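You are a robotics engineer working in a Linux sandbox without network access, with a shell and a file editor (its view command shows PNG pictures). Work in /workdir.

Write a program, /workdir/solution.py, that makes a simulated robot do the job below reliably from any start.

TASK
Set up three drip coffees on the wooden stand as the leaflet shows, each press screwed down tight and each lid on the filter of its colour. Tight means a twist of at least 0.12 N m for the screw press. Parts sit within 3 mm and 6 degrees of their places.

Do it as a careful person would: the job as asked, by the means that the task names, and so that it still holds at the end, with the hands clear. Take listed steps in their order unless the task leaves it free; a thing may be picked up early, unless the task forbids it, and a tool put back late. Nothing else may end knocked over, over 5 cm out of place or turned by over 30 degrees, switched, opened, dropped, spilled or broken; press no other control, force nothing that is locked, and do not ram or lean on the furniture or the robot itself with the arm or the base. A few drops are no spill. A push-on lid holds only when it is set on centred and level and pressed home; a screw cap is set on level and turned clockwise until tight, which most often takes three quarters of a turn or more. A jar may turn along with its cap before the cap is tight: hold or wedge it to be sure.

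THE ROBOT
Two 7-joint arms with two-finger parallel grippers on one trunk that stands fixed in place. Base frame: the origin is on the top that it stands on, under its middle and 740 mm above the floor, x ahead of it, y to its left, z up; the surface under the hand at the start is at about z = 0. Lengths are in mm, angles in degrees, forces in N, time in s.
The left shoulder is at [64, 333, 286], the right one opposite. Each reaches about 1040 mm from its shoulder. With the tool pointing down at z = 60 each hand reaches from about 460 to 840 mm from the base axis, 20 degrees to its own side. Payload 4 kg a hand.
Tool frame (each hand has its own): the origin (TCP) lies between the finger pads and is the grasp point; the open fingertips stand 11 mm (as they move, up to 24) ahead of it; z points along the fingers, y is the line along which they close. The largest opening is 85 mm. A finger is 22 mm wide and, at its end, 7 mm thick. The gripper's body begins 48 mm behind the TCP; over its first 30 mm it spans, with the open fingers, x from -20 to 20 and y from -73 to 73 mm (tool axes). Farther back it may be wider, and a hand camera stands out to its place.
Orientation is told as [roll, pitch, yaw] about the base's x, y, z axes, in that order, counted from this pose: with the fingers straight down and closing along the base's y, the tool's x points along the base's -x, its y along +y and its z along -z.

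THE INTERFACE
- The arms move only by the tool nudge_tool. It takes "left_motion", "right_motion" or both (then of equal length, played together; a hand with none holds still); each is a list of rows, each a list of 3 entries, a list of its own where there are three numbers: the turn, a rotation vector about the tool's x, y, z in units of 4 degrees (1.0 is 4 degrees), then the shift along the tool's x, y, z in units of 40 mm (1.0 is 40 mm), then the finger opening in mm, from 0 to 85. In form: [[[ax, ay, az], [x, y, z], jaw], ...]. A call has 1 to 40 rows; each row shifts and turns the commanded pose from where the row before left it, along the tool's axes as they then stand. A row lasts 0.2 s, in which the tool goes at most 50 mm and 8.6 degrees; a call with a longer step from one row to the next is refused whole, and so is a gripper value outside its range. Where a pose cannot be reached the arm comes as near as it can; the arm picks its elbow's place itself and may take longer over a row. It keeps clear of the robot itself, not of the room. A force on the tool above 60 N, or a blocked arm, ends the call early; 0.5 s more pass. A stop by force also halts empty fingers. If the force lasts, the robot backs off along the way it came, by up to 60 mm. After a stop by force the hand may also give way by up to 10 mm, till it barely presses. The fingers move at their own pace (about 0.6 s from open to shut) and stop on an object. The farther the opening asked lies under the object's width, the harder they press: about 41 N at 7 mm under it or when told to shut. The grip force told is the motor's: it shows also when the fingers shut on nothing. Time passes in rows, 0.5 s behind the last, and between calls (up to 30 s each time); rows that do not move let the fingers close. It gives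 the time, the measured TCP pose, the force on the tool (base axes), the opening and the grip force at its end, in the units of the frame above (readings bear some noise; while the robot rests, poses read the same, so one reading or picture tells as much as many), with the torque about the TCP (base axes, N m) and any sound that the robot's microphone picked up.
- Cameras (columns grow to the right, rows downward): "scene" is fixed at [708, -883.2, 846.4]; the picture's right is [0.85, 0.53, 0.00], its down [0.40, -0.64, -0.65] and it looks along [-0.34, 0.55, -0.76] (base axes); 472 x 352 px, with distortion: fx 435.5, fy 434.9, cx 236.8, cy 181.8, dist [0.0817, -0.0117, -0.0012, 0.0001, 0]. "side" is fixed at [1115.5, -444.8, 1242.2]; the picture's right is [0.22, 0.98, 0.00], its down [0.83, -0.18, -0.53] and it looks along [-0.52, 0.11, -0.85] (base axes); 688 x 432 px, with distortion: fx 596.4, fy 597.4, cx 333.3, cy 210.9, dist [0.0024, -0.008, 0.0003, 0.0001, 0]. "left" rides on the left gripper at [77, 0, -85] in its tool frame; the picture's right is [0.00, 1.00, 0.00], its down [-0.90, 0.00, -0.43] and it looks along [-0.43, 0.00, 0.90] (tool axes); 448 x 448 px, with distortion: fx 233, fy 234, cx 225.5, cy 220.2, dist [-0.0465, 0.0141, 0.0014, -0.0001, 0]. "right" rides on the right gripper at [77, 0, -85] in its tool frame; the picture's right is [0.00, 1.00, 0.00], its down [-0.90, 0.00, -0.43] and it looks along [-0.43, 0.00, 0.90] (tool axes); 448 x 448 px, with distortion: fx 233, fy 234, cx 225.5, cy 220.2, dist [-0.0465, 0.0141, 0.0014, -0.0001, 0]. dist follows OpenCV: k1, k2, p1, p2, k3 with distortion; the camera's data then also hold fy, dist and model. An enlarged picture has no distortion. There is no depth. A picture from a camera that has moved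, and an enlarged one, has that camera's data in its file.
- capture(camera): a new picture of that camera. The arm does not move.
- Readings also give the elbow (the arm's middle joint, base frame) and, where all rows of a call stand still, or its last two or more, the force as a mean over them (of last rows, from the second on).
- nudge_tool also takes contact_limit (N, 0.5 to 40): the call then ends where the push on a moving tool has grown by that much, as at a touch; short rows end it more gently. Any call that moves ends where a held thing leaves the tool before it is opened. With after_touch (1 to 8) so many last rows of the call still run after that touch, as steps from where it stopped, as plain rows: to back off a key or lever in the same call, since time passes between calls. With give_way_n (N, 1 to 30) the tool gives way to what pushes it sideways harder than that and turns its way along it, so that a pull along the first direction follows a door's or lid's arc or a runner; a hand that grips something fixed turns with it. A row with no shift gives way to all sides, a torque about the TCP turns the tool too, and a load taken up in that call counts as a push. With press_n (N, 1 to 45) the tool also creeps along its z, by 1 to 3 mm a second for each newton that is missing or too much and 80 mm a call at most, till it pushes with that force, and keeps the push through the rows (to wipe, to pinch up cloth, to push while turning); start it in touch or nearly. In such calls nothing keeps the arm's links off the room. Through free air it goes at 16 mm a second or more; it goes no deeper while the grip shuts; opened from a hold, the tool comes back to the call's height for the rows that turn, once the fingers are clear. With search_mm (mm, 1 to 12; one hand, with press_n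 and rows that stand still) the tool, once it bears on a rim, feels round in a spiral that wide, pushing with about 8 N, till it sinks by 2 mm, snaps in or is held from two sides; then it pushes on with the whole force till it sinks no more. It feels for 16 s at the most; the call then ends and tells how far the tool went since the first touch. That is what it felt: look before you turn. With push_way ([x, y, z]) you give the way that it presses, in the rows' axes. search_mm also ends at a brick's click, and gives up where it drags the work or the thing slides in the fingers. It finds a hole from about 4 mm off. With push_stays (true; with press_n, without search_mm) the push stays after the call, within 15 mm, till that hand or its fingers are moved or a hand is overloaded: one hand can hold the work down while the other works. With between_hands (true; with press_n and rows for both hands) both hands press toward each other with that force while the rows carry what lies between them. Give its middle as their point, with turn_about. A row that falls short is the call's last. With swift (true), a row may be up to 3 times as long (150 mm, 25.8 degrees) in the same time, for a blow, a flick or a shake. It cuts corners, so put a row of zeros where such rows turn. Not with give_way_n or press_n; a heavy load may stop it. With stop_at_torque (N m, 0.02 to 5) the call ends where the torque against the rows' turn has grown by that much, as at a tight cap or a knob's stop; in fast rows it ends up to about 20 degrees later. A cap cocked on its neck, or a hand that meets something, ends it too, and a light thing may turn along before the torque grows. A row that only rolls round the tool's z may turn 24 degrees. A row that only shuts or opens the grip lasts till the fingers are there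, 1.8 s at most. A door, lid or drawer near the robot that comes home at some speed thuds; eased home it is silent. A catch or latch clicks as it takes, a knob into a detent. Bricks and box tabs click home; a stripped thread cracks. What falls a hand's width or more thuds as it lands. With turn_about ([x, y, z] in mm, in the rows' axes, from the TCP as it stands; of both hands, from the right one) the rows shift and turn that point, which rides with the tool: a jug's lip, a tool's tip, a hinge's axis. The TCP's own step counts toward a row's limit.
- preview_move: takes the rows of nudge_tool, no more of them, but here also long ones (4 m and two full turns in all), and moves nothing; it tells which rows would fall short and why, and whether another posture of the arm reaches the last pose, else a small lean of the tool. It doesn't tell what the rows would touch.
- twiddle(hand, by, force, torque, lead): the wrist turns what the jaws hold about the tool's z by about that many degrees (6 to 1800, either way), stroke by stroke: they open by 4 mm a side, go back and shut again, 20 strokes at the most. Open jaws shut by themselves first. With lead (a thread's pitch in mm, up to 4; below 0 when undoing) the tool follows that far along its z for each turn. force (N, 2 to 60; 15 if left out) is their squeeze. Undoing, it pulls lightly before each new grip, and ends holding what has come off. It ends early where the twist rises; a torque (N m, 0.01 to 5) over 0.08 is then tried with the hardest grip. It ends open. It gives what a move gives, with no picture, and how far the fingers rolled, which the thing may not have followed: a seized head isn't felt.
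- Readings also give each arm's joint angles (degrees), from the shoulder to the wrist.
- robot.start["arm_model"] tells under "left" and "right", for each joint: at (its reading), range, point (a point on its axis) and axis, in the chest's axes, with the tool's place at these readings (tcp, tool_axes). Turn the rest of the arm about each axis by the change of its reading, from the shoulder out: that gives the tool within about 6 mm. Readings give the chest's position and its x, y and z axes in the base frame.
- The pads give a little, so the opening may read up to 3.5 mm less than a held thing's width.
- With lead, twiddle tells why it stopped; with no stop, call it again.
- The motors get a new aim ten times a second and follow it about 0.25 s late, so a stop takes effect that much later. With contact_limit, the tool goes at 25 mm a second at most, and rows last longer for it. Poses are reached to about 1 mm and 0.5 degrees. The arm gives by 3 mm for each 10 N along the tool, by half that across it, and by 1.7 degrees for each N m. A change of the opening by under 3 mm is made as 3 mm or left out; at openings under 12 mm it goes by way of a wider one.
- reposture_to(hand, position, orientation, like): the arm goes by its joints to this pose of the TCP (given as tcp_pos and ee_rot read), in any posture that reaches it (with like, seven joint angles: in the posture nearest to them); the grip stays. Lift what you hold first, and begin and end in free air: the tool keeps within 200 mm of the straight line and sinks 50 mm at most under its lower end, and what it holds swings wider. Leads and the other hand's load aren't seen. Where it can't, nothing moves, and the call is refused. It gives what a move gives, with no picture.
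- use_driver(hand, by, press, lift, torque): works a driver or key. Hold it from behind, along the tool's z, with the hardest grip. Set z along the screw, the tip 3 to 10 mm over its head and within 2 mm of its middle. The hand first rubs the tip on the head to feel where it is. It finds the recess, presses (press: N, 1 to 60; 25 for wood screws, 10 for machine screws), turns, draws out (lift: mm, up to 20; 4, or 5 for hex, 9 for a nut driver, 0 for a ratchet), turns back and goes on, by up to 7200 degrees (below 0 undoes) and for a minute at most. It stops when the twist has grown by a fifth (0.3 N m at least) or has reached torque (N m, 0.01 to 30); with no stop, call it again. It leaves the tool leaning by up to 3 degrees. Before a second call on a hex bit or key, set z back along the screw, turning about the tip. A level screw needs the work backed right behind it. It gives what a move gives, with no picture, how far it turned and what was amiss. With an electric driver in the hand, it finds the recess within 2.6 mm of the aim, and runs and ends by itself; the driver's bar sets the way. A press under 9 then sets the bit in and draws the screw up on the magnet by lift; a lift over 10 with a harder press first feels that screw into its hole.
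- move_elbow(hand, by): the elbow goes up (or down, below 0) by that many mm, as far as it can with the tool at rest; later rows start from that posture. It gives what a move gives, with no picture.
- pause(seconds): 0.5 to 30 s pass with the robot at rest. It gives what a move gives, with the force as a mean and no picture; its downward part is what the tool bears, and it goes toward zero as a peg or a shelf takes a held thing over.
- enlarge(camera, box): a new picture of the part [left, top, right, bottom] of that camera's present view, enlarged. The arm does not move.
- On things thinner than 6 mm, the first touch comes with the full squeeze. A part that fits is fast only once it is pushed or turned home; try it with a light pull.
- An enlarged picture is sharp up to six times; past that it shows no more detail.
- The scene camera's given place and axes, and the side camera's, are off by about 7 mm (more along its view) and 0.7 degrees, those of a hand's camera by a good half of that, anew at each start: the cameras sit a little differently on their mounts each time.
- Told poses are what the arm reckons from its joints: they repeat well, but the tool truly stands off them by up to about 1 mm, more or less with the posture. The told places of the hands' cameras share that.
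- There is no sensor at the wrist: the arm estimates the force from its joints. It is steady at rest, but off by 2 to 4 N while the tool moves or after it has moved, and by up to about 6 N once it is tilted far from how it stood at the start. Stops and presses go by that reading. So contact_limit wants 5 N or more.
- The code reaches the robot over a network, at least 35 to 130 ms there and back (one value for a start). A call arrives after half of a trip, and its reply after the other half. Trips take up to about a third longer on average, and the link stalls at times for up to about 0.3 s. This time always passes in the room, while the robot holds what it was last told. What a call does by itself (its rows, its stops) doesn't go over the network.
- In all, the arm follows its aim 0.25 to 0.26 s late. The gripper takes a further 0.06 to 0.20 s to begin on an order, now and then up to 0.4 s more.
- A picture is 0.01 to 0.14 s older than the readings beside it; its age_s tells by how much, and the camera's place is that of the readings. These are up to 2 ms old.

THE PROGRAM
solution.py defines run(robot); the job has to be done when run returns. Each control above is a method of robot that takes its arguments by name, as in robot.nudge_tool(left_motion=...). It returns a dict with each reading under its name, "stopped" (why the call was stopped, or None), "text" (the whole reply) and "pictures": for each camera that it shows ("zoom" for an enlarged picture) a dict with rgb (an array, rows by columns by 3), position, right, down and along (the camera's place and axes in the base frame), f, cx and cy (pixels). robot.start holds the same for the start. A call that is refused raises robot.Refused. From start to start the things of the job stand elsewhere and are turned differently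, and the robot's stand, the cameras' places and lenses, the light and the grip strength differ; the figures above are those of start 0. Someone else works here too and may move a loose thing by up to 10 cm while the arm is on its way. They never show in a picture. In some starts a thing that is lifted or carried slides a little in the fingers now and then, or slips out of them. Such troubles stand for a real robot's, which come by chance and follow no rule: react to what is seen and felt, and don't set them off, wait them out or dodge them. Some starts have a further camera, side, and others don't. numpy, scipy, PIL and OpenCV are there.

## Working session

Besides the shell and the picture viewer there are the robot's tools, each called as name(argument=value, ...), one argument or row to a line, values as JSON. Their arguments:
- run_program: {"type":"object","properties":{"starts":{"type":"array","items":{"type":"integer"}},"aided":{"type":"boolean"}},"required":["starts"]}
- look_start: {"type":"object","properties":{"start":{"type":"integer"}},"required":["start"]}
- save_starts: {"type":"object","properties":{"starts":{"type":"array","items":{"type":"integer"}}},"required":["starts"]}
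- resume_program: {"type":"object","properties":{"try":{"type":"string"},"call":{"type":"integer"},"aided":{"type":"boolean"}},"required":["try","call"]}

Start 0 reads:
t: 0.0
left_tcp_pos: [372.8, -50.5, 280.9]
left_ee_rot: [0.0, 0.0, 0.0]
left_ft_force: [0.0, 0.0, 0.0]
left_wrist_torque: [0.0, 0.0, 0.0]
left_width: 85.0
left_finger_force: 0.1
left_joint angles: [50.4, 26.3, 0.0, 77.0, 0.0, 76.7, 129.6]
left_elbow: [183.0, 189.2, 663.1]
right_tcp_pos: [411.8, -500.5, 340.8]
right_ee_rot: [0.0, -0.1, -0.1]
right_ft_force: [0.0, 0.0, 0.0]
right_wrist_torque: [0.0, 0.0, 0.0]
right_width: 85.0
right_finger_force: 0.1
right_joint angles: [14.4, 13.8, 52.4, 89.2, -11.0, 82.3, -141.5]
right_elbow: [164.0, -311.0, 693.0]
chest position: [0.1, -0.1, 285.8]
chest axes: [[1.0, 0.0, 0.0], [0.0, 1.0, 0.0], [0.0, 0.0, 1.0]]
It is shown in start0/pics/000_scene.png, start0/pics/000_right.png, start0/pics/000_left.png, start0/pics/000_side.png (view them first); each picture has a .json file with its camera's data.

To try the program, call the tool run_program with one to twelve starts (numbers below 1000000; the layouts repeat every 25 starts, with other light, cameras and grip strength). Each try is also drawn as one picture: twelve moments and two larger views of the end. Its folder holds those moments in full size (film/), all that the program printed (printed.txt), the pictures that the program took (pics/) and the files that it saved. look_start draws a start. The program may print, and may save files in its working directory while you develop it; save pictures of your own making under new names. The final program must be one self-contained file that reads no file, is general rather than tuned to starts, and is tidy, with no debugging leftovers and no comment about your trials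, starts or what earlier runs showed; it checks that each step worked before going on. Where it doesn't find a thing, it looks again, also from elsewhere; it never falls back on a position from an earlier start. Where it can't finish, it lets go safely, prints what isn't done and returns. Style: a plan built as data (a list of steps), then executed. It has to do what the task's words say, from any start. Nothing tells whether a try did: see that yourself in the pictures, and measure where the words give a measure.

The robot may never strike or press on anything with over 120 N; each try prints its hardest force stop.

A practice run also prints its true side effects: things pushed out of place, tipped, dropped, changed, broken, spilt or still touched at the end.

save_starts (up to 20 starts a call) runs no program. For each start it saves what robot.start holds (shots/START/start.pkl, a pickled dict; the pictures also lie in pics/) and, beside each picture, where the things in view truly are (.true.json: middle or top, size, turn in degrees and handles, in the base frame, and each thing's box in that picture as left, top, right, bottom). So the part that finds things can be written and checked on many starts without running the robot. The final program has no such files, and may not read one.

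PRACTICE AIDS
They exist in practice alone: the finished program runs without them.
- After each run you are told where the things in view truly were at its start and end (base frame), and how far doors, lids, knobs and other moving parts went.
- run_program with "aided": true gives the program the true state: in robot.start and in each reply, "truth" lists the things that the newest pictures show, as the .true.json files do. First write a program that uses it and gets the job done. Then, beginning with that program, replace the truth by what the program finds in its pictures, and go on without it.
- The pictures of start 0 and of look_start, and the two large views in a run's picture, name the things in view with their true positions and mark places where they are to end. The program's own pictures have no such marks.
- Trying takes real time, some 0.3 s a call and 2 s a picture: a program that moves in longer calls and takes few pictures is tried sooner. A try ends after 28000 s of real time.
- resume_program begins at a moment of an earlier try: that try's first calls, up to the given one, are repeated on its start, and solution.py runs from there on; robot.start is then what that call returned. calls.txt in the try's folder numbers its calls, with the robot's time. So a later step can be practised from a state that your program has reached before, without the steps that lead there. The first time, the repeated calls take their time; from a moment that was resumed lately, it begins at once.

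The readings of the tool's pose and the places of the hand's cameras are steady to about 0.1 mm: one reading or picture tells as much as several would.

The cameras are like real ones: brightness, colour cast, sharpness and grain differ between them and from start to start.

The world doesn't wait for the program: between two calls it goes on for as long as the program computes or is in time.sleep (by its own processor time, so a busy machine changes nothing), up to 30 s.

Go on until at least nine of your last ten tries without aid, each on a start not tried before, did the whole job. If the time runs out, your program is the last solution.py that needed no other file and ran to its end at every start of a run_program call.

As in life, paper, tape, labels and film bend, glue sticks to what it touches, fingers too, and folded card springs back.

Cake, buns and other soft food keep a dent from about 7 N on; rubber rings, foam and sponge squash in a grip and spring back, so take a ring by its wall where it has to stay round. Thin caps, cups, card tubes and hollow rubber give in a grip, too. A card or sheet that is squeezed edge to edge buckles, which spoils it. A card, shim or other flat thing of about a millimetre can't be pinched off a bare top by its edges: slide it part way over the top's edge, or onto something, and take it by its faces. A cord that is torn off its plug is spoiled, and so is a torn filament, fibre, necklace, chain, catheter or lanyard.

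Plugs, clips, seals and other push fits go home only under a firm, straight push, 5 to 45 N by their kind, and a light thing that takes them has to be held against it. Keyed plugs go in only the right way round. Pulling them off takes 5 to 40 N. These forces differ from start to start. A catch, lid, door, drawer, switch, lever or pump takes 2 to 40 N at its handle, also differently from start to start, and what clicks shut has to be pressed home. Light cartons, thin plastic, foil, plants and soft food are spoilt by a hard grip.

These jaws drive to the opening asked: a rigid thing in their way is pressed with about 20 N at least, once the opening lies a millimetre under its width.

```bash
cd /workdir; ls -laR . | head -60; cat start0/pics/*.json; nproc; free -g; python3 -V
```

```text
.:
total 16
drwxr-xr-x  4 agent agent 4096 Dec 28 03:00 .
drwxr-xr-x 22 root  root  4096 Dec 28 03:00 ..
drwxr-xr-x  2 agent agent 4096 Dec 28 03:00 pics
drwxr-xr-x  3 agent agent 4096 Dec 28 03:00 start0

./pics:
total 8
drwxr-xr-x 2 agent agent 4096 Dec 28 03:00 .
drwxr-xr-x 4 agent agent 4096 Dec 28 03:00 ..

./start0:
total 12
drwxr-xr-x 3 agent agent 4096 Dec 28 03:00 .
drwxr-xr-x 4 agent agent 4096 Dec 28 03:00 ..
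drwxr-xr-x 2 agent agent 4096 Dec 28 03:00 pics

./start0/pics:
total 1196
drwxr-xr-x 2 agent agent   4096 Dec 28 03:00 .
drwxr-xr-x 3 agent agent   4096 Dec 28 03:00 ..
-rw-r--r-- 1 agent agent    273 Jan  1  1970 000_left.json
-rw-r--r-- 1 agent agent 259679 Jan  1  1970 000_left.png
-rw-r--r-- 1 agent agent    273 Jan  1  1970 000_right.json
-rw-r--r-- 1 agent agent 266091 Jan  1  1970 000_right.png
-rw-r--r-- 1 agent agent    272 Jan  1  1970 000_scene.json
-rw-r--r-- 1 agent agent 217791 Jan  1  1970 000_scene.png
-rw-r--r-- 1 agent agent    273 Jan  1  1970 000_side.json
-rw-r--r-- 1 agent agent 448734 Jan  1  1970 000_side.png
{"position": [295.1, -51.1, 364.7], "right": [0.0005, 1.0, -0.0007], "down": [0.9034, -0.0001, 0.4287], "along": [0.4287, -0.0008, -0.9034], "f": 233.0, "cx": 225.5, "cy": 220.2, "fy": 234.0, "dist": [-0.0465, 0.0141, 0.0014, -0.0001, 0], "model": "radial", "age_s": 0.039}{"position": [334.9, -500.1, 424.8], "right": [0.0024, 1.0, -0.0003], "down": [0.9028, -0.002, 0.4301], "along": [0.4301, -0.0013, -0.9028], "f": 233.0, "cx": 225.5, "cy": 220.2, "fy": 234.0, "dist": [-0.0465, 0.0141, 0.0014, -0.0001, 0], "model": "radial", "age_s": 0.036}{"position": [708.0, -883.2, 846.4], "right": [0.848, 0.5299, 0.0], "down": [0.403, -0.6449, -0.6494], "along": [-0.3441, 0.5507, -0.7605], "f": 435.5, "cx": 236.8, "cy": 181.8, "fy": 434.9, "dist": [0.0817, -0.0117, -0.0012, 0.0001, 0], "model": "radial", "age_s": 0.038}{"position": [1115.5, -444.8, 1242.2], "right": [0.2156, 0.9765, 0.0], "down": [0.8293, -0.1831, -0.528], "along": [-0.5155, 0.1138, -0.8493], "f": 596.4, "cx": 333.3, "cy": 210.9, "fy": 597.4, "dist": [0.0024, -0.008, 0.0003, 0.0001, 0], "model": "radial", "age_s": 0.047}2
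               total        used        free      shared  buff/cache   available
Mem:               3           0           3           0           0           3
Swap:              0           0           0
Python 3.13.15
```

View /workdir/start0/pics/000_scene.png

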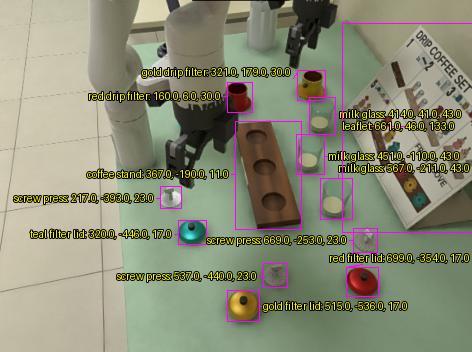

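View /workdir/start0/pics/000_right.png

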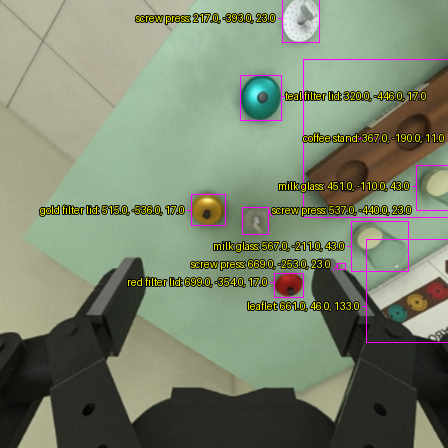

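View /workdir/start0/pics/000_left.png

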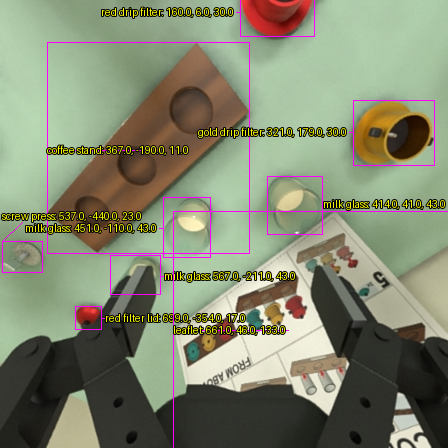

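View /workdir/start0/pics/000_side.png

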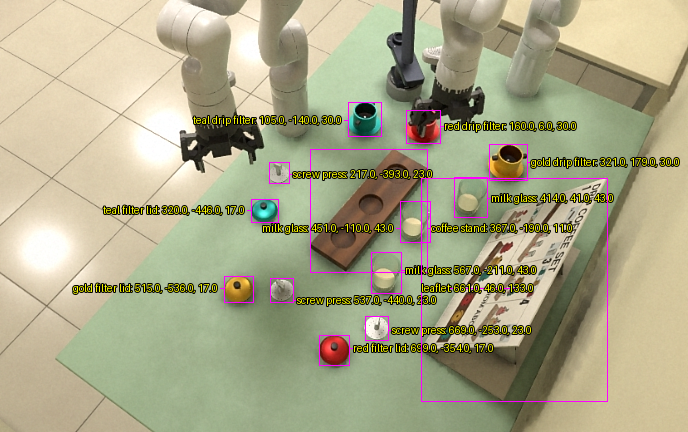

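save_starts(
  starts=[0,1,2,3,4,5,6,7,8,9,10,11,12],
)

```text
shots/0: start.pkl, pics/000_scene.true.json, pics/000_right.true.json, pics/000_left.true.json, pics/000_side.true.json
shots/1: start.pkl, pics/000_scene.true.json, pics/000_right.true.json, pics/000_left.true.json, pics/000_side.true.json
shots/2: start.pkl, pics/000_scene.true.json, pics/000_right.true.json, pics/000_left.true.json, pics/000_side.true.json
shots/3: start.pkl, pics/000_scene.true.json, pics/000_right.true.json, pics/000_left.true.json, pics/000_side.true.json
shots/4: start.pkl, pics/000_scene.true.json, pics/000_right.true.json, pics/000_left.true.json, pics/000_side.true.json
shots/5: start.pkl, pics/000_scene.true.json, pics/000_right.true.json, pics/000_left.true.json, pics/000_side.true.json
shots/6: start.pkl, pics/000_scene.true.json, pics/000_right.true.json, pics/000_left.true.json, pics/000_side.true.json
shots/7: start.pkl, pics/000_scene.true.json, pics/000_right.true.json, pics/000_left.true.json, pics/000_side.true.json
shots/8: start.pkl, pics/000_scene.true.json, pics/000_right.true.json, pics/000_left.true.json, pics/000_side.true.json
shots/9: start.pkl, pics/000_scene.true.json, pics/000_right.true.json, pics/000_left.true.json, pics/000_side.true.json
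shots/10: start.pkl, pics/000_scene.true.json, pics/000_right.true.json, pics/000_left.true.json, pics/000_side.true.json
shots/11: start.pkl, pics/000_scene.true.json, pics/000_right.true.json, pics/000_left.true.json, pics/000_side.true.json
shots/12: start.pkl, pics/000_scene.true.json, pics/000_right.true.json, pics/000_left.true.json, pics/000_side.true.json
```

```bash
cd /workdir; cat > solution.py <<'E'
import pickle
def run(robot):
    print({k:(v if k not in('pictures',) else list(v)) for k,v in robot.start.items()})
    print([m for m in dir(robot) if not m.startswith('_')])
    for cam,box in (('scene',[335,20,472,240]),('side',[420,170,620,410]),('left',[170,200,448,448])):
        try:
            r=robot.enlarge(camera=cam,box=box)
            print(r['text'], {k:(v if k!='rgb' else v.shape) for k,v in r['pictures']['zoom'].items()})
        except Exception as e: print(e)
E
```

```text
(no output)
```

run_program(
  starts=[0],
  aided=true,
)

```text
start 0: the program ran to its end; ended at 0 s after 3 calls; force stops 0; side effects: none; picture: runs/002_start0/film.png
truly, at the start (base frame, mm): coffee stand middle [367.0, -190.0, 11.0], turned -49.0 degrees; milk glass middle [414.0, 41.0, 43.0], turned -92.0 degrees; red drip filter middle [160.0, 6.0, 30.0], turned -85.0 degrees; red filter lid middle [699.0, -354.0, 17.0], turned 32.0 degrees; milk glass middle [451.0, -110.0, 43.0], turned -48.0 degrees; gold drip filter middle [321.0, 179.0, 30.0], turned 82.0 degrees; gold filter lid middle [515.0, -536.0, 17.0], turned 150.0 degrees; milk glass middle [567.0, -211.0, 43.0], turned 19.0 degrees; teal drip filter middle [105.0, -140.0, 30.0], turned -44.0 degrees; teal filter lid middle [320.0, -446.0, 17.0], turned -150.0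 degrees; screw press middle [537.0, -440.0, 23.0], turned 42.0 degrees; screw press middle [669.0, -253.0, 23.0], turned 152.0 degrees; screw press middle [217.0, -393.0, 23.0], turned 49.0 degrees; leaflet middle [661.0, 46.0, 133.0], turned -46.0 degrees
truly, at the end (base frame, mm): coffee stand middle [367.0, -190.0, 11.0], turned -49.0 degrees; milk glass middle [414.0, 41.0, 43.0], turned -92.0 degrees; red drip filter middle [160.0, 6.0, 30.0], turned -85.0 degrees; red filter lid middle [699.0, -354.0, 17.0], turned 32.0 degrees; milk glass middle [451.0, -110.0, 43.0], turned -48.0 degrees; gold drip filter middle [321.0, 179.0, 30.0], turned 82.0 degrees; gold filter lid middle [515.0, -536.0, 17.0], turned 150.0 degrees; milk glass middle [567.0, -211.0, 43.0], turned 19.0 degrees; teal drip filter middle [105.0, -140.0, 30.0], turned -44.0 degrees; teal filter lid middle [320.0, -446.0, 17.0], turned -150.0 degrees; screw press middle [537.0, -440.0, 23.0], turned 42.0 degrees; screw press middle [669.0, -253.0, 23.0], turned 152.0 degrees; screw press middle [217.0, -393.0, 23.0], turned 49.0 degrees; leaflet middle [661.0, 46.0, 133.0], turned -46.0 degrees
yaw': -46.0, 'tilt': 0, 'foot_top_z': [0.0, 265.0]}], 'pictures': ['scene', 'right', 'left', 'side'], 'arm_model': {'left': {'at': [50.45, 26.34, 0.03, 76.98, -0.02, 76.7, 129.59], 'range': [[-175.0, 175.0], [-126.0, 126.0], [-175.0, 175.0], [2.0, 145.0], [-175.0, 175.0], [-117.0, 117.0], [-175.0, 175.0]], 'point': [[60.0, 330.0, -128.3], [64.1, 333.4, 0.0], [128.5, 265.5, 188.6], [183.0, 189.5, 377.1], [307.4, 29.1, 329.1], [372.9, -50.5, 304.7], [372.7, -50.6, 137.2]], 'axis': [[0.0, 0.0, -1.0], [0.771, 0.6368, 0.0], [0.2826, -0.3422, 0.8961], [0.7707, 0.6372, 0.0002], [0.6201, -0.75, -0.2304],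 [0.7707, 0.6372, -0.0001], [-0.0003, 0.0002, -1.0]], 'slides': [False, False, False, False, False, False, False], 'tcp': [372.7, -50.5, -4.8], 'tool_axes': [[-1.0, 0.0001, 0.0003], [0.0001, 1.0, 0.0002], [-0.0003, 0.0002, -1.0]]}, 'right': {'at': [14.45, 13.79, 52.36, 89.24, -11.04, 82.34, -141.55], 'range': [[-175.0, 175.0], [-126.0, 126.0], [-175.0, 175.0], [2.0, 145.0], [-175.0, 175.0], [-117.0, 117.0], [-175.0, 175.0]], 'point': [[60.0, -330.0, -128.3], [61.3, -335.2, 0.0], [111.5, -328.9, 204.4], [163.8, -311.4, 407.5], [329.1, -435.2, 378.6], [411.3, -500.5, 364.6], [411.6, -500.3, 197.1]], 'axis': [[0.0, 0.0, 1.0], [-0.2495, 0.9684, 0.0], [-0.2308, -0.0595, -0.9712], [0.5924, 0.7832, -0.1887], [-0.7749, 0.618, 0.1326], [0.6236, 0.7817, 0.001], [-0.0012, -0.0003, 1.0]], 'slides': [False, False, False, False, False, False, False], 'tcp': [411.8, -500.3, 55.1], 'tool_axes': [[-1.0, 0.0023, -0.0012], [0.0023, 1.0, 0.0003], [0.0012, 0.0003, -1.0]]}}}
['Refused', 'start']
1.61 times; it has an f, cx and cy of its own {'position': array([ 708. , -883.2,  846.4]), 'right': array([0.848 , 0.5299, 0.    ]), 'down': array([ 0.403 , -0.6449, -0.6494]), 'along': array([-0.3441,  0.5507, -0.7605]), 'f': 702.7, 'cx': 82.8, 'cy': 257.1, 'age_s': 0.041, 'rgb': (351, 472, 3)}
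1.81 times; it has an f, cx and cy of its own {'position': array([1115.5, -444.8, 1242.2]), 'right': array([0.2156, 0.9765, 0.    ]), 'down': array([ 0.8293, -0.1831, -0.528 ]), 'along': array([-0.5155,  0.1138, -0.8493]), 'f': 1078.6, 'cx': 39.5, 'cy': 73.7, 'age_s': 0.043, 'rgb': (433, 688, 3)}
1.56 times; it has an f, cx and cy of its own {'position': array([295. , -51.1, 364.7]), 'right': array([ 2.e-04,  1.e+00, -6.e-04]), 'down': array([9.035e-01, 1.000e-04, 4.285e-01]), 'along': array([ 4.285e-01, -5.000e-04, -9.035e-01]), 'f': 363.0, 'cx': 89.1, 'cy': 80.7, 'age_s': 0.029, 'rgb': (448, 448, 3)}
```

```bash
cd /workdir; ls -R runs | head -60; cat runs/002_start0/printed.txt | head -c 6000; echo; cat shots/0/pics/000_side.true.json | head -c 3000; ls shots/*/pics | head -30
```

```text
runs:
002_start0

runs/002_start0:
calls.txt
film
film.png
pics
printed.txt
solution.py

runs/002_start0/film:
00_0s.png
01_0s.png
02_0s.png
03_0s.png
04_0s.png
05_0s.png
06_0s.png
07_0s.png
08_0s.png
09_0s.png
10_0s.png
11_0s.png

runs/002_start0/pics:
000_left.json
000_left.png
000_right.json
000_right.png
000_scene.json
000_scene.png
000_side.json
000_side.png
001_zoom.json
001_zoom.png
002_zoom.json
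002_zoom.png
003_zoom.json
003_zoom.png
{'stopped': None, 'text': 't: 0.0\nleft_tcp_pos: [372.8, -50.5, 280.9]\nleft_ee_rot: [0.0, 0.0, 0.0]\nleft_ft_force: [0.0, 0.0, 0.0]\nleft_wrist_torque: [0.0, 0.0, 0.0]\nleft_width: 85.0\nleft_finger_force: 0.1\nleft_joint angles: [50.4, 26.3, 0.0, 77.0, 0.0, 76.7, 129.6]\nleft_elbow: [183.0, 189.2, 663.1]\nright_tcp_pos: [411.8, -500.5, 340.8]\nright_ee_rot: [0.0, -0.1, -0.1]\nright_ft_force: [0.0, 0.0, 0.0]\nright_wrist_torque: [0.0, 0.0, 0.0]\nright_width: 85.0\nright_finger_force: 0.1\nright_joint angles: [14.4, 13.8, 52.4, 89.2, -11.0, 82.3, -141.5]\nright_elbow: [164.0, -311.0, 693.0]\nchest position: [0.1, -0.1, 285.8]\nchest axes: [[1.0, 0.0, 0.0], [0.0, 1.0, 0.0], [0.0, 0.0, 1.0]]', 't': 0.0, 'left_tcp_pos': [372.8, -50.5, 280.9], 'left_ee_rot': [0.0, 0.0, 0.0], 'left_ft_force': [0.0, 0.0, 0.0], 'left_wrist_torque': [0.0, 0.0, 0.0], 'left_width': 85.0, 'left_finger_force': 0.1, 'left_joint angles': [50.4, 26.3, 0.0, 77.0, 0.0, 76.7, 129.6], 'left_elbow': [183.0, 189.2, 663.1], 'right_tcp_pos': [411.8, -500.5, 340.8], 'right_ee_rot': [0.0, -0.1, -0.1], 'right_ft_force': [0.0, 0.0, 0.0], 'right_wrist_torque': [0.0, 0.0, 0.0], 'right_width': 85.0, 'right_finger_force': 0.1, 'right_joint angles': [14.4, 13.8, 52.4, 89.2, -11.0, 82.3, -141.5], 'right_elbow': [164.0, -311.0, 693.0], 'chest position': [0.1, -0.1, 285.8], 'chest axes': [[1.0, 0.0, 0.0], [0.0, 1.0, 0.0], [0.0, 0.0, 1.0]], 'truth': [{'name': 'coffee stand', 'centre': [367.0, -190.0, 11.0], 'size': [350.0, 106.0, 22.0], 'yaw': -49.0, 'tilt': 0, 'foot_top_z': [0.0, 22.0]}, {'name': 'milk glass', 'centre': [414.0, 41.0, 43.0], 'size': [66.0, 64.0, 85.0], 'yaw': -92.0, 'tilt': 0, 'foot_top_z': [0.0, 85.0]}, {'name': 'red drip filter', 'centre': [160.0, 6.0, 30.0], 'size':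 [88.0, 88.0, 60.0], 'yaw': -85.0, 'tilt': 0, 'foot_top_z': [0.0, 60.0]}, {'name': 'red filter lid', 'centre': [699.0, -354.0, 17.0], 'size': [65.0, 63.0, 34.0], 'yaw': 32.0, 'tilt': 0, 'foot_top_z': [0.0, 34.0], 'handles': [[699.0, -354.0, 28.0]]}, {'name': 'milk glass', 'centre': [451.0, -110.0, 43.0], 'size': [66.0, 64.0, 85.0], 'yaw': -48.0, 'tilt': 0, 'foot_top_z': [0.0, 85.0]}, {'name': 'gold drip filter', 'centre': [321.0, 179.0, 30.0], 'size': [88.0, 88.0, 60.0], 'yaw': 82.0, 'tilt': 0, 'foot_top_z': [0.0, 60.0]}, {'name': 'gold filter lid', 'centre': [515.0, -536.0, 17.0], 'size': [65.0, 63.0, 34.0], 'yaw': 150.0, 'tilt': 0, 'foot_top_z': [0.0, 34.0], 'handles': [[515.0, -536.0, 28.0]]}, {'name': 'milk glass', 'centre': [567.0, -211.0, 43.0], 'size': [66.0, 64.0, 85.0], 'yaw': 19.0, 'tilt': 0, 'foot_top_z': [0.0, 85.0]}, {'name': 'teal drip filter', 'centre': [105.0, -140.0, 30.0], 'size': [88.0, 88.0, 60.0], 'yaw': -44.0, 'tilt': 0, 'foot_top_z': [0.0, 60.0]}, {'name': 'teal filter lid', 'centre': [320.0, -446.0, 17.0], 'size': [65.0, 63.0, 34.0], 'yaw': -150.0, 'tilt': 0, 'foot_top_z': [0.0, 34.0], 'handles': [[320.0, -446.0, 28.0]]}, {'name': 'screw press', 'centre': [537.0, -440.0, 23.0], 'size': [52.0, 49.0, 46.0], 'yaw': 42.0, 'tilt': 0, 'foot_top_z': [0.0, 46.0], 'handles': [[537.0, -440.0, 38.0]]}, {'name': 'screw press', 'centre': [669.0, -253.0, 23.0], 'size': [52.0, 49.0, 46.0], 'yaw': 152.0, 'tilt': 0, 'foot_top_z': [0.0, 46.0], 'handles': [[669.0, -253.0, 38.0]]}, {'name': 'screw press', 'centre': [217.0, -393.0, 23.0], 'size': [52.0, 49.0, 46.0], 'yaw': 49.0, 'tilt': 0, 'foot_top_z': [0.0, 46.0], 'handles': [[217.0, -393.0, 38.0]]}, {'name': 'leaflet', 'centre': [661.0, 46.0, 133.0], 'size': [420.0, 193.0, 265.0], 'yaw': -46.0, 'tilt': 0, 'foot_top_z':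 [0.0, 265.0]}], 'pictures': ['scene', 'right', 'left', 'side'], 'arm_model': {'left': {'at': [50.45, 26.34, 0.03, 76.98, -0.02, 76.7, 129.59], 'range': [[-175.0, 175.0], [-126.0, 126.0], [-175.0, 175.0], [2.0, 145.0], [-175.0, 175.0], [-117.0, 117.0], [-175.0, 175.0]], 'point': [[60.0, 330.0, -128.3], [64.1, 333.4, 0.0], [128.5, 265.5, 188.6], [183.0, 189.5, 377.1], [307.4, 29.1, 329.1], [372.9, -50.5, 304.7], [372.7, -50.6, 137.2]], 'axis': [[0.0, 0.0, -1.0], [0.771, 0.6368, 0.0], [0.2826, -0.3422, 0.8961], [0.7707, 0.6372, 0.0002], [0.6201, -0.75, -0.2304], [0.7707, 0.6372, -0.0001], [-0.0003, 0.0002, -1.0]], 'slides': [False, False, False, False, False, False, False], 'tcp': [372.7, -50.5, -4.8], 'tool_axes': [[-1.0, 0.0001, 0.0003], [0.0001, 1.0, 0.0002], [-0.0003, 0.0002, -1.0]]}, 'right': {'at': [14.45, 13.79, 52.36, 89.24, -11.04, 82.34, -141.55], 'range': [[-175.0, 175.0], [-126.0, 126.0], [-175.0, 175.0], [2.0, 145.0], [-175.0, 175.0], [-117.0, 117.0], [-175.0, 175.0]], 'point': [[60.0, -330.0, -128.3], [61.3, -335.2, 0.0], [111.5, -328.9, 204.4], [163.8, -311.4, 407.5], [329.1, -435.2, 378.6], [411.3, -500.5, 364.6], [411.6, -500.3, 197.1]], 'axis': [[0.0, 0.0, 1.0], [-0.2495, 0.9684, 0.0], [-0.2308, -0.0595, -0.9712], [0.5924, 0.7832, -0.1887], [-0.7749, 0.618, 0.1326], [0.6236, 0.7817, 0.001], [-0.0012, -0.0003, 1.0]], 'slides': [False, False, False, False, False, False, False], 'tcp': [411.8, -500.3, 55.1], 'tool_axes': [[-1.0, 0.0023, -0.0012], [0.0023, 1.0, 0.0003], [0.0012, 0.0003, -1.0]]}}}
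['Refused', 'start']
1.61 times; it has an f, cx and cy of its own {'position': array([ 708. , -883.2,  846.4]), 'right': array([0.848 , 0.5299, 0.    ]), 'down': array([ 0.403 , -0.6449, -0.6494]), 'along': array([-0.3441,  0.5507, -0.7605]), 'f': 702.7, 'cx': 82.8, 'cy': 257.1, 'age_s': 0.041, 'rgb': (351, 472, 3)}
1.81 times; it has an f, cx and cy of its own {'position': array([1115.5, -444.8, 1242.2]), 'right': array([0.2156, 0.9765, 0.    ]), 'down': array([ 0.8293, -0.1831, -0.528 ]), 'along': array([-0.5155,  0.1138, -0.8493]), 'f': 1078.6, 'cx': 39.5, 'cy': 73.7, 'age_s': 0.043, 'rgb': (433, 688, 3)}
1.56 times; it has an f, cx and cy of its own {'position': array([295. , -51.1, 364.7]), 'right': array([ 2.e-04,  1.e+00, -6.e-04]), 'down': array([9.035e-01, 1.000e-04, 4.285e-01]), 'along': array([ 4.285e-01, -5.000e-04, -9.035e-01]), 'f': 363.0, 'cx': 89.1, 'cy': 80.7, 'age_s'
{"time_s": 0.0, "things": [{"name": "coffee stand", "centre": [367.0, -190.0, 11.0], "size": [350.0, 106.0, 22.0], "yaw": -49.0, "tilt": 0, "foot_top_z": [0.0, 22.0], "box": [310, 149, 427, 272]}, {"name": "milk glass", "centre": [414.0, 41.0, 43.0], "size": [66.0, 64.0, 85.0], "yaw": -92.0, "tilt": 0, "foot_top_z": [0.0, 85.0], "box": [454, 177, 487, 217]}, {"name": "red drip filter", "centre": [160.0, 6.0, 30.0], "size": [88.0, 88.0, 60.0], "yaw": -85.0, "tilt": 0, "foot_top_z": [0.0, 60.0], "box": [406, 110, 440, 143]}, {"name": "red filter lid", "centre": [699.0, -354.0, 17.0], "size": [65.0, 63.0, 34.0], "yaw": 32.0, "tilt": 0, "foot_top_z": [0.0, 34.0], "handles": [[699.0, -354.0, 28.0]], "box": [319, 335, 349, 365]}, {"name": "milk glass", "centre": [451.0, -110.0, 43.0], "size": [66.0, 64.0, 85.0], "yaw": -48.0, "tilt": 0, "foot_top_z": [0.0, 85.0], "box": [400, 201, 430, 242]}, {"name":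 "gold drip filter", "centre": [321.0, 179.0, 30.0], "size": [88.0, 88.0, 60.0], "yaw": 82.0, "tilt": 0, "foot_top_z": [0.0, 60.0], "box": [489, 144, 527, 180]}, {"name": "gold filter lid", "centre": [515.0, -536.0, 17.0], "size": [65.0, 63.0, 34.0], "yaw": 150.0, "tilt": 0, "foot_top_z": [0.0, 34.0], "handles": [[515.0, -536.0, 28.0]], "box": [224, 276, 253, 302]}, {"name": "milk glass", "centre": [567.0, -211.0, 43.0], "size": [66.0, 64.0, 85.0], "yaw": 19.0, "tilt": 0, "foot_top_z": [0.0, 85.0], "box": [371, 252, 401, 293]}, {"name": "teal drip filter", "centre": [105.0, -140.0, 30.0], "size": [88.0, 88.0, 60.0], "yaw": -44.0, "tilt": 0, "foot_top_z": [0.0, 60.0], "box": [348, 102, 381, 136]}, {"name": "teal filter lid", "centre": [320.0, -446.0, 17.0], "size": [65.0, 63.0, 34.0], "yaw": -150.0, "tilt": 0, "foot_top_z": [0.0, 34.0], "handles": [[320.0, -446.0, 28.0]], "box": [251, 199, 278, 222]}, {"name": "screw press", "centre": [537.0, -440.0, 23.0], "size": [52.0, 49.0, 46.0], "yaw": 42.0, "tilt": 0, "foot_top_z": [0.0, 46.0], "handles": [[537.0, -440.0, 38.0]], "box": [270, 278, 293, 302]}, {"name": "screw press", "centre": [669.0, -253.0, 23.0], "size": [52.0, 49.0, 46.0], "yaw": 152.0, "tilt": 0, "foot_top_z": [0.0, 46.0], "handles": [[669.0, -253.0, 38.0]], "box": [365, 316, 388, 340]}, {"name": "screw press", "centre": [217.0, -393.0, 23.0], "size": [52.0, 49.0, 46.0], "yaw": 49.0, "tilt": 0, "foot_top_z": [0.0, 46.0], "handles": [[217.0, -393.0, 38.0]], "box": [269, 162, 289, 183]}, {"name": "leaflet", "centre": [661.0, 46.0, 133.0], "size": [420.0, 193.0, 265.0], "yaw": -46.0, "tilt": 0, "foot_top_z": [0.0, 265.0], "box": [421, 178, 607, 401]}]}shots/0/pics:
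000_left.json
000_left.png
000_left.true.json
000_right.json
000_right.png
000_right.true.json
000_scene.json
000_scene.png
000_scene.true.json
000_side.json
000_side.png
000_side.true.json

shots/1/pics:
000_left.json
000_left.png
000_left.true.json
000_right.json
000_right.png
000_right.true.json
000_scene.json
000_scene.png
000_scene.true.json
000_side.json
000_side.png
000_side.true.json

shots/10/pics:
000_left.json
```

View /workdir/runs/002_start0/film.png

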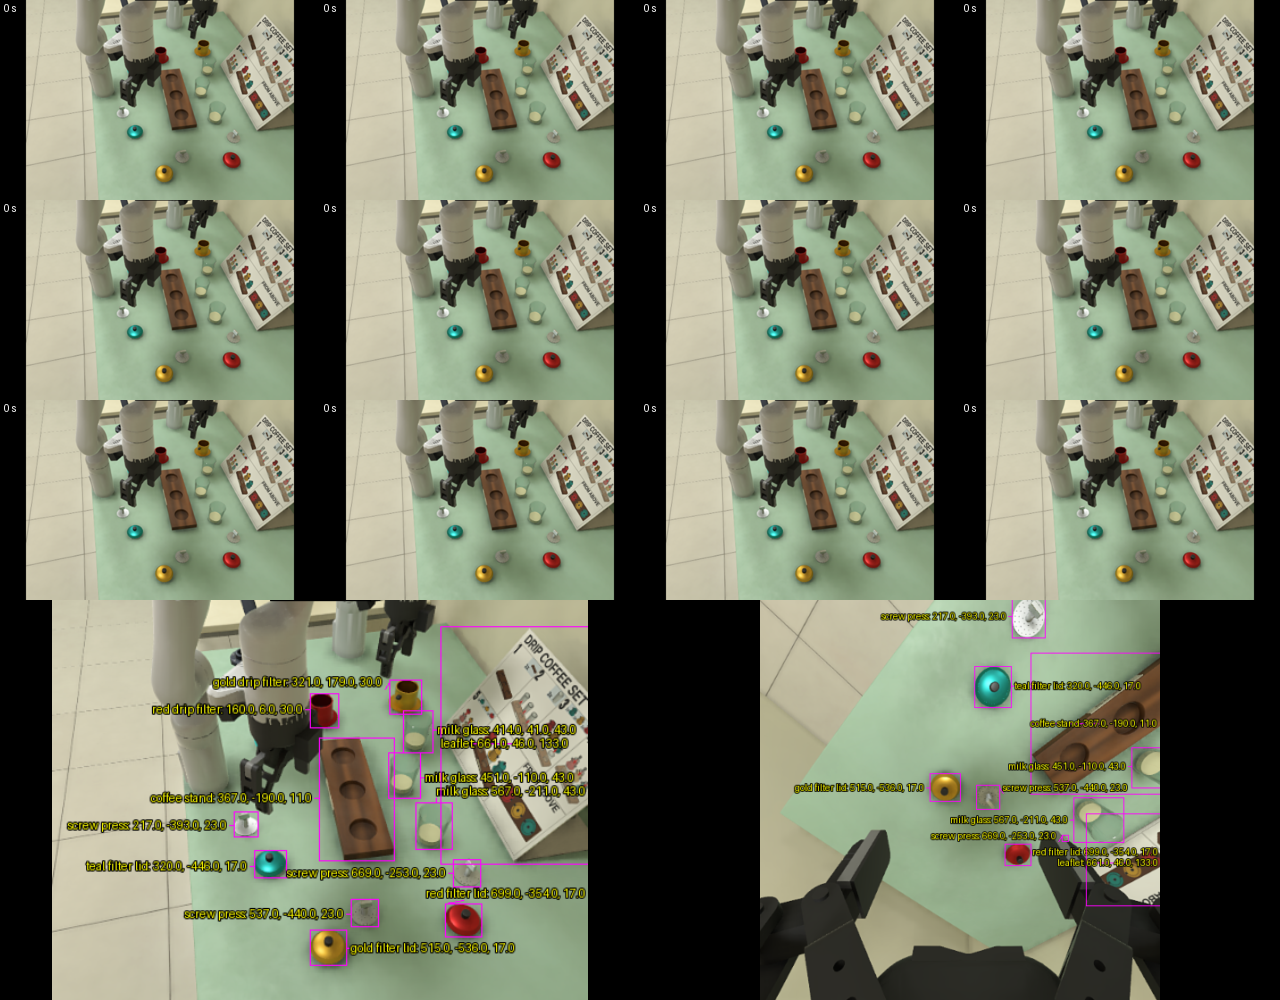

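```bash
cd /workdir; mkdir -p tmp; cat > mont.py <<'E'
import sys,cv2,numpy as np
def mont(ims,cols,out=None,h=None):
    ims=[cv2.imread(i) if isinstance(i,str) else i for i in ims]
    if h: ims=[cv2.resize(i,(int(i.shape[1]*h/i.shape[0]),h),interpolation=cv2.INTER_AREA if h<i.shape[0] else cv2.INTER_CUBIC) for i in ims]
    H=max(i.shape[0] for i in ims);W=max(i.shape[1] for i in ims)
    rows=(len(ims)+cols-1)//cols
    M=np.zeros((rows*H,cols*W,3),np.uint8)
    for k,i in enumerate(ims):
        if i.ndim==2:i=cv2.cvtColor(i,cv2.COLOR_GRAY2BGR)
        M[k//cols*H:k//cols*H+i.shape[0],k%cols*W:k%cols*W+i.shape[1]]=i
    if out:cv2.imwrite(out,M)
    return M
if __name__=='__main__':
    mont(sys.argv[4:],int(sys.argv[2]),sys.argv[1],int(sys.argv[3]) or None)
E
python3 mont.py tmp/a.png 4 0 $(for i in 1 2 3 4 5 6 7 8 9 10 11 12; do echo shots/$i/pics/000_scene.png; done)
python3 - <<'E'
import pickle,json,glob
for s in range(13):
    d=pickle.load(open(f'shots/{s}/start.pkl','rb'))
    T={}
    for f in glob.glob(f'shots/{s}/pics/*.true.json'):
        for t in json.load(open(f))['things']: T[(t['name'],tuple(t['centre']))]=t
    print(s,list(d['pictures']),d['left_tcp_pos'],d['right_tcp_pos'],d['chest position'],d['pictures']['scene']['position'], d['arm_model']['left']['point'][1])
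    print('   ',len(T),'; '.join(f"{k[0].split()[0][0]}{k[0].split()[-1][:3]} {int(k[1][0])},{int(k[1][1])}"+(f" y{t['yaw']} s{t['size']}" if k[0] in('coffee stand','leaflet') else '') for k,t in sorted(T.items())))
    print('   ',{k[0].split()[-1]:(t['size'],t['foot_top_z']) for k,t in T.items() if k[0] not in('coffee stand','leaflet')}, set(k[0] for k in T if 'drip' in k[0]))
E
```

```text
0 ['scene', 'right', 'left', 'side'] [372.8, -50.5, 280.9] [411.8, -500.5, 340.8] [0.1, -0.1, 285.8] [ 708.  -883.2  846.4] [64.1, 333.4, 0.0]
    14 csta 367,-190 y-49.0 s[350.0, 106.0, 22.0]; gfil 321,179; glid 515,-536; llea 661,46 y-46.0 s[420.0, 193.0, 265.0]; mgla 414,41; mgla 451,-110; mgla 567,-211; rfil 160,6; rlid 699,-354; spre 217,-393; spre 537,-440; spre 669,-253; tfil 105,-140; tlid 320,-446
    {'glass': ([66.0, 64.0, 85.0], [0.0, 85.0]), 'filter': ([88.0, 88.0, 60.0], [0.0, 60.0]), 'lid': ([65.0, 63.0, 34.0], [0.0, 34.0]), 'press': ([52.0, 49.0, 46.0], [0.0, 46.0])} {'teal drip filter', 'red drip filter', 'gold drip filter'}
1 ['scene', 'right', 'left', 'side'] [376.0, -9.9, 260.0] [389.7, -456.7, 309.6] [0.0, 0.2, 285.7] [-716.3  128.8  898.6] [62.8, 334.6, 0.0]
    14 csta 339,-184 y-46.0 s[350.0, 106.0, 22.0]; gfil 173,199; glid 704,-452; llea 589,130 y-47.0 s[420.0, 193.0, 265.0]; mgla 346,-4; mgla 413,73; mgla 430,-109; rfil 200,47; rlid 737,-272; spre 393,-381; spre 527,-187; spre 541,-77; tfil 130,-178; tlid 469,-472
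    {'glass': ([66.0, 64.0, 85.0], [0.0, 85.0]), 'filter': ([88.0, 88.0, 60.0], [0.0, 60.0]), 'lid': ([65.0, 63.0, 34.0], [0.0, 34.0]), 'press': ([52.0, 49.0, 46.0], [0.0, 46.0])} {'teal drip filter', 'red drip filter', 'gold drip filter'}
2 ['scene', 'right', 'left', 'side'] [373.9, -39.8, 251.4] [396.2, -486.4, 296.6] [0.0, 0.1, 285.8] [ 535.8 -968.   639.7] [63.7, 333.9, 0.0]
    14 csta 360,-206 y-45.0 s[350.0, 106.0, 22.0]; gfil 359,57; glid 578,-478; llea 615,87 y-45.0 s[420.0, 193.0, 265.0]; mgla 300,-389; mgla 439,-130; mgla 483,-29; rfil 150,98; rlid 800,-186; spre 409,-414; spre 647,-305; spre 742,-426; tfil 151,-203; tlid 552,-350
    {'glass': ([66.0, 64.0, 85.0], [0.0, 85.0]), 'filter': ([88.0, 88.0, 60.0], [0.0, 60.0]), 'lid': ([65.0, 63.0, 34.0], [0.0, 34.0]), 'press': ([52.0, 49.0, 46.0], [0.0, 46.0])} {'teal drip filter', 'red drip filter', 'gold drip filter'}
3 ['scene', 'right', 'left', 'side'] [541.0, 48.8, 323.0] [425.4, -338.4, 289.2] [0.1, 0.1, 285.6] [-310.7 -160.2  941.9] [62.0, 335.0, 0.0]
    14 csta 289,-135 y-45.0 s[350.0, 106.0, 22.0]; gfil 200,239; glid 438,-104; llea 555,172 y-46.0 s[420.0, 193.0, 265.0]; mgla 330,149; mgla 424,83; mgla 515,-12; rfil 113,47; rlid 640,-192; spre 449,-323; spre 453,-466; spre 558,-87; tfil 359,-26; tlid 220,-274
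    {'glass': ([66.0, 64.0, 85.0], [0.0, 85.0]), 'filter': ([88.0, 88.0, 60.0], [0.0, 60.0]), 'lid': ([65.0, 63.0, 34.0], [0.0, 34.0]), 'press': ([52.0, 49.0, 46.0], [0.0, 46.0])} {'teal drip filter', 'red drip filter', 'gold drip filter'}
4 ['scene', 'right', 'left', 'side'] [374.2, -40.6, 341.5] [382.6, -584.0, 350.6] [0.1, -0.1, 285.9] [ 705.9 -764.   832.7] [64.1, 333.4, 0.0]
    14 csta 289,-206 y-45.0 s[350.0, 106.0, 22.0]; gfil 395,-80; glid 491,-481; llea 636,0 y-45.0 s[420.0, 193.0, 265.0]; mgla 45,-159; mgla 243,-347; mgla 494,-342; rfil 126,-5; rlid 593,-199; spre 290,-461; spre 468,-621; spre 669,-421; tfil 300,93; tlid 562,-406
    {'glass': ([66.0, 64.0, 85.0], [0.0, 85.0]), 'filter': ([88.0, 88.0, 60.0], [0.0, 60.0]), 'lid': ([65.0, 63.0, 34.0], [0.0, 34.0]), 'press': ([52.0, 49.0, 46.0], [0.0, 46.0])} {'teal drip filter', 'red drip filter', 'gold drip filter'}
5 ['scene', 'right', 'left', 'side'] [452.8, 80.1, 349.5] [498.9, -335.2, 243.9] [-0.1, 0.1, 285.9] [1119.2 -253.5  868.6] [61.8, 335.1, 0.0]
    14 csta 428,-214 y53.0 s[350.0, 106.0, 22.0]; gfil 80,181; glid 722,-92; llea 395,311 y0.0 s[420.0, 193.0, 265.0]; mgla 262,21; mgla 376,16; mgla 627,145; rfil 125,-7; rlid 639,-222; spre 487,82; spre 749,197; spre 781,21; tfil 169,-181; tlid 621,20
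    {'glass': ([66.0, 64.0, 85.0], [0.0, 85.0]), 'filter': ([88.0, 88.0, 60.0], [0.0, 60.0]), 'lid': ([65.0, 63.0, 34.0], [0.0, 34.0]), 'press': ([52.0, 49.0, 46.0], [0.0, 46.0])} {'teal drip filter', 'red drip filter', 'gold drip filter'}
6 ['scene', 'right', 'left', 'side'] [540.7, -57.4, 280.3] [361.6, -491.6, 330.2] [-0.0, -0.0, 285.7] [ 632.6 -785.3  897. ] [62.3, 334.8, 0.0]
    14 csta 372,-203 y-47.0 s[350.0, 106.0, 22.0]; gfil 226,105; glid 507,-464; llea 631,71 y-46.0 s[420.0, 193.0, 265.0]; mgla 210,-217; mgla 493,-14; mgla 735,-299; rfil 130,-82; rlid 582,-217; spre 379,-420; spre 431,-91; spre 572,-376; tfil 302,-308; tlid 642,-519
    {'glass': ([66.0, 64.0, 85.0], [0.0, 85.0]), 'filter': ([88.0, 88.0, 60.0], [0.0, 60.0]), 'lid': ([65.0, 63.0, 34.0], [0.0, 34.0]), 'press': ([52.0, 49.0, 46.0], [0.0, 46.0])} {'teal drip filter', 'red drip filter', 'gold drip filter'}
7 ['scene', 'right', 'left', 'side'] [452.6, -78.6, 344.8] [376.9, -565.7, 350.4] [-0.0, 0.1, 285.7] [  523.5 -1043.6   767.3] [64.0, 333.6, 0.0]
    14 csta 358,-192 y-48.0 s[350.0, 106.0, 22.0]; gfil 275,217; glid 212,-407; llea 621,85 y-42.0 s[420.0, 193.0, 265.0]; mgla 328,28; mgla 398,-57; mgla 499,-160; rfil 110,119; rlid 587,-246; spre 553,-437; spre 651,-470; spre 680,-345; tfil 142,-180; tlid 746,-285
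    {'glass': ([66.0, 64.0, 85.0], [0.0, 85.0]), 'filter': ([88.0, 88.0, 60.0], [0.0, 60.0]), 'lid': ([65.0, 63.0, 34.0], [0.0, 34.0]), 'press': ([52.0, 49.0, 46.0], [0.0, 46.0])} {'teal drip filter', 'red drip filter', 'gold drip filter'}
8 ['scene', 'right', 'left', 'side'] [543.1, 4.8, 304.1] [479.0, -495.9, 252.1] [0.1, -0.0, 285.8] [-682.4  403.8  795.4] [62.4, 334.8, 0.0]
    14 csta 302,-123 y-45.0 s[350.0, 106.0, 22.0]; gfil 395,19; glid 509,-277; llea 577,141 y-43.0 s[420.0, 193.0, 265.0]; mgla 130,-193; mgla 241,-433; mgla 285,71; rfil 161,196; rlid 485,-486; spre 271,-340; spre 386,-360; spre 765,-266; tfil 106,86; tlid 613,-227
    {'glass': ([66.0, 64.0, 85.0], [0.0, 85.0]), 'filter': ([88.0, 88.0, 60.0], [0.0, 60.0]), 'lid': ([65.0, 63.0, 34.0], [0.0, 34.0]), 'press': ([52.0, 49.0, 46.0], [0.0, 46.0])} {'teal drip filter', 'red drip filter', 'gold drip filter'}
9 ['scene', 'right', 'left', 'side'] [542.1, -36.2, 314.7] [427.8, -509.7, 247.9] [-0.1, 0.0, 285.7] [ 991.3 -502.7  725.3] [63.1, 334.4, 0.0]
    14 csta 297,-211 y-44.0 s[350.0, 106.0, 22.0]; gfil 330,44; glid 319,-543; llea 573,65 y-45.0 s[420.0, 193.0, 265.0]; mgla 415,-46; mgla 506,-121; mgla 546,-352; rfil 149,47; rlid 579,-524; spre 228,-328; spre 461,-210; spre 648,-282; tfil 19,-152; tlid 289,-414
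    {'glass': ([66.0, 64.0, 85.0], [0.0, 85.0]), 'filter': ([88.0, 88.0, 60.0], [0.0, 60.0]), 'lid': ([65.0, 63.0, 34.0], [0.0, 34.0]), 'press': ([52.0, 49.0, 46.0], [0.0, 46.0])} {'teal drip filter', 'red drip filter', 'gold drip filter'}
10 ['scene', 'right', 'left', 'side'] [542.2, -29.7, 285.9] [479.6, -521.3, 269.5] [-0.1, -0.1, 285.7] [-323.3   71.7 1254.4] [62.7, 334.6, 0.0]
    14 csta 362,-179 y-44.0 s[350.0, 106.0, 22.0]; gfil 309,183; glid 489,-407; llea 661,60 y-45.0 s[420.0, 193.0, 265.0]; mgla 350,-368; mgla 408,-37; mgla 520,-129; rfil 192,16; rlid 692,-475; spre 592,-199; spre 645,-301; spre 751,-250; tfil 90,-108; tlid 552,-538
    {'glass': ([66.0, 64.0, 85.0], [0.0, 85.0]), 'filter': ([88.0, 88.0, 60.0], [0.0, 60.0]), 'lid': ([65.0, 63.0, 34.0], [0.0, 34.0]), 'press': ([52.0, 49.0, 46.0], [0.0, 46.0])} {'teal drip filter', 'red drip filter', 'gold drip filter'}
11 ['scene', 'right', 'left', 'side'] [376.3, -5.0, 272.0] [453.0, -600.3, 288.6] [0.2, 0.0, 285.7] [-799.2 -300.1  883.8] [62.7, 334.6, 0.0]
    14 csta 360,-206 y-45.0 s[350.0, 106.0, 22.0]; gfil 332,207; glid 448,-501; llea 636,87 y-44.0 s[420.0, 193.0, 265.0]; mgla 393,-411; mgla 405,17; mgla 556,-403; rfil 208,34; rlid 793,-250; spre 506,-155; spre 625,-204; spre 680,-378; tfil 101,-187; tlid 572,-603
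    {'glass': ([66.0, 64.0, 85.0], [0.0, 85.0]), 'filter': ([88.0, 88.0, 60.0], [0.0, 60.0]), 'lid': ([65.0, 63.0, 34.0], [0.0, 34.0]), 'press': ([52.0, 49.0, 46.0], [0.0, 46.0])} {'teal drip filter', 'red drip filter', 'gold drip filter'}
12 ['scene', 'right', 'left', 'side'] [369.2, -71.9, 350.4] [447.9, -604.2, 263.4] [-0.0, -0.2, 285.9] [-629.9  384.9  829.1] [64.4, 333.1, 0.0]
    14 csta 376,-210 y-49.0 s[350.0, 106.0, 22.0]; gfil 288,198; glid 488,-491; llea 653,53 y-40.0 s[420.0, 193.0, 265.0]; mgla 293,-324; mgla 393,55; mgla 539,-191; rfil 218,26; rlid 649,-324; spre 371,-400; spre 519,-80; spre 783,-360; tfil 135,-176; tlid 609,-431
    {'glass': ([66.0, 64.0, 85.0], [0.0, 85.0]), 'filter': ([88.0, 88.0, 60.0], [0.0, 60.0]), 'lid': ([65.0, 63.0, 34.0], [0.0, 34.0]), 'press': ([52.0, 49.0, 46.0], [0.0, 46.0])} {'teal drip filter', 'red drip filter', 'gold drip filter'}
```

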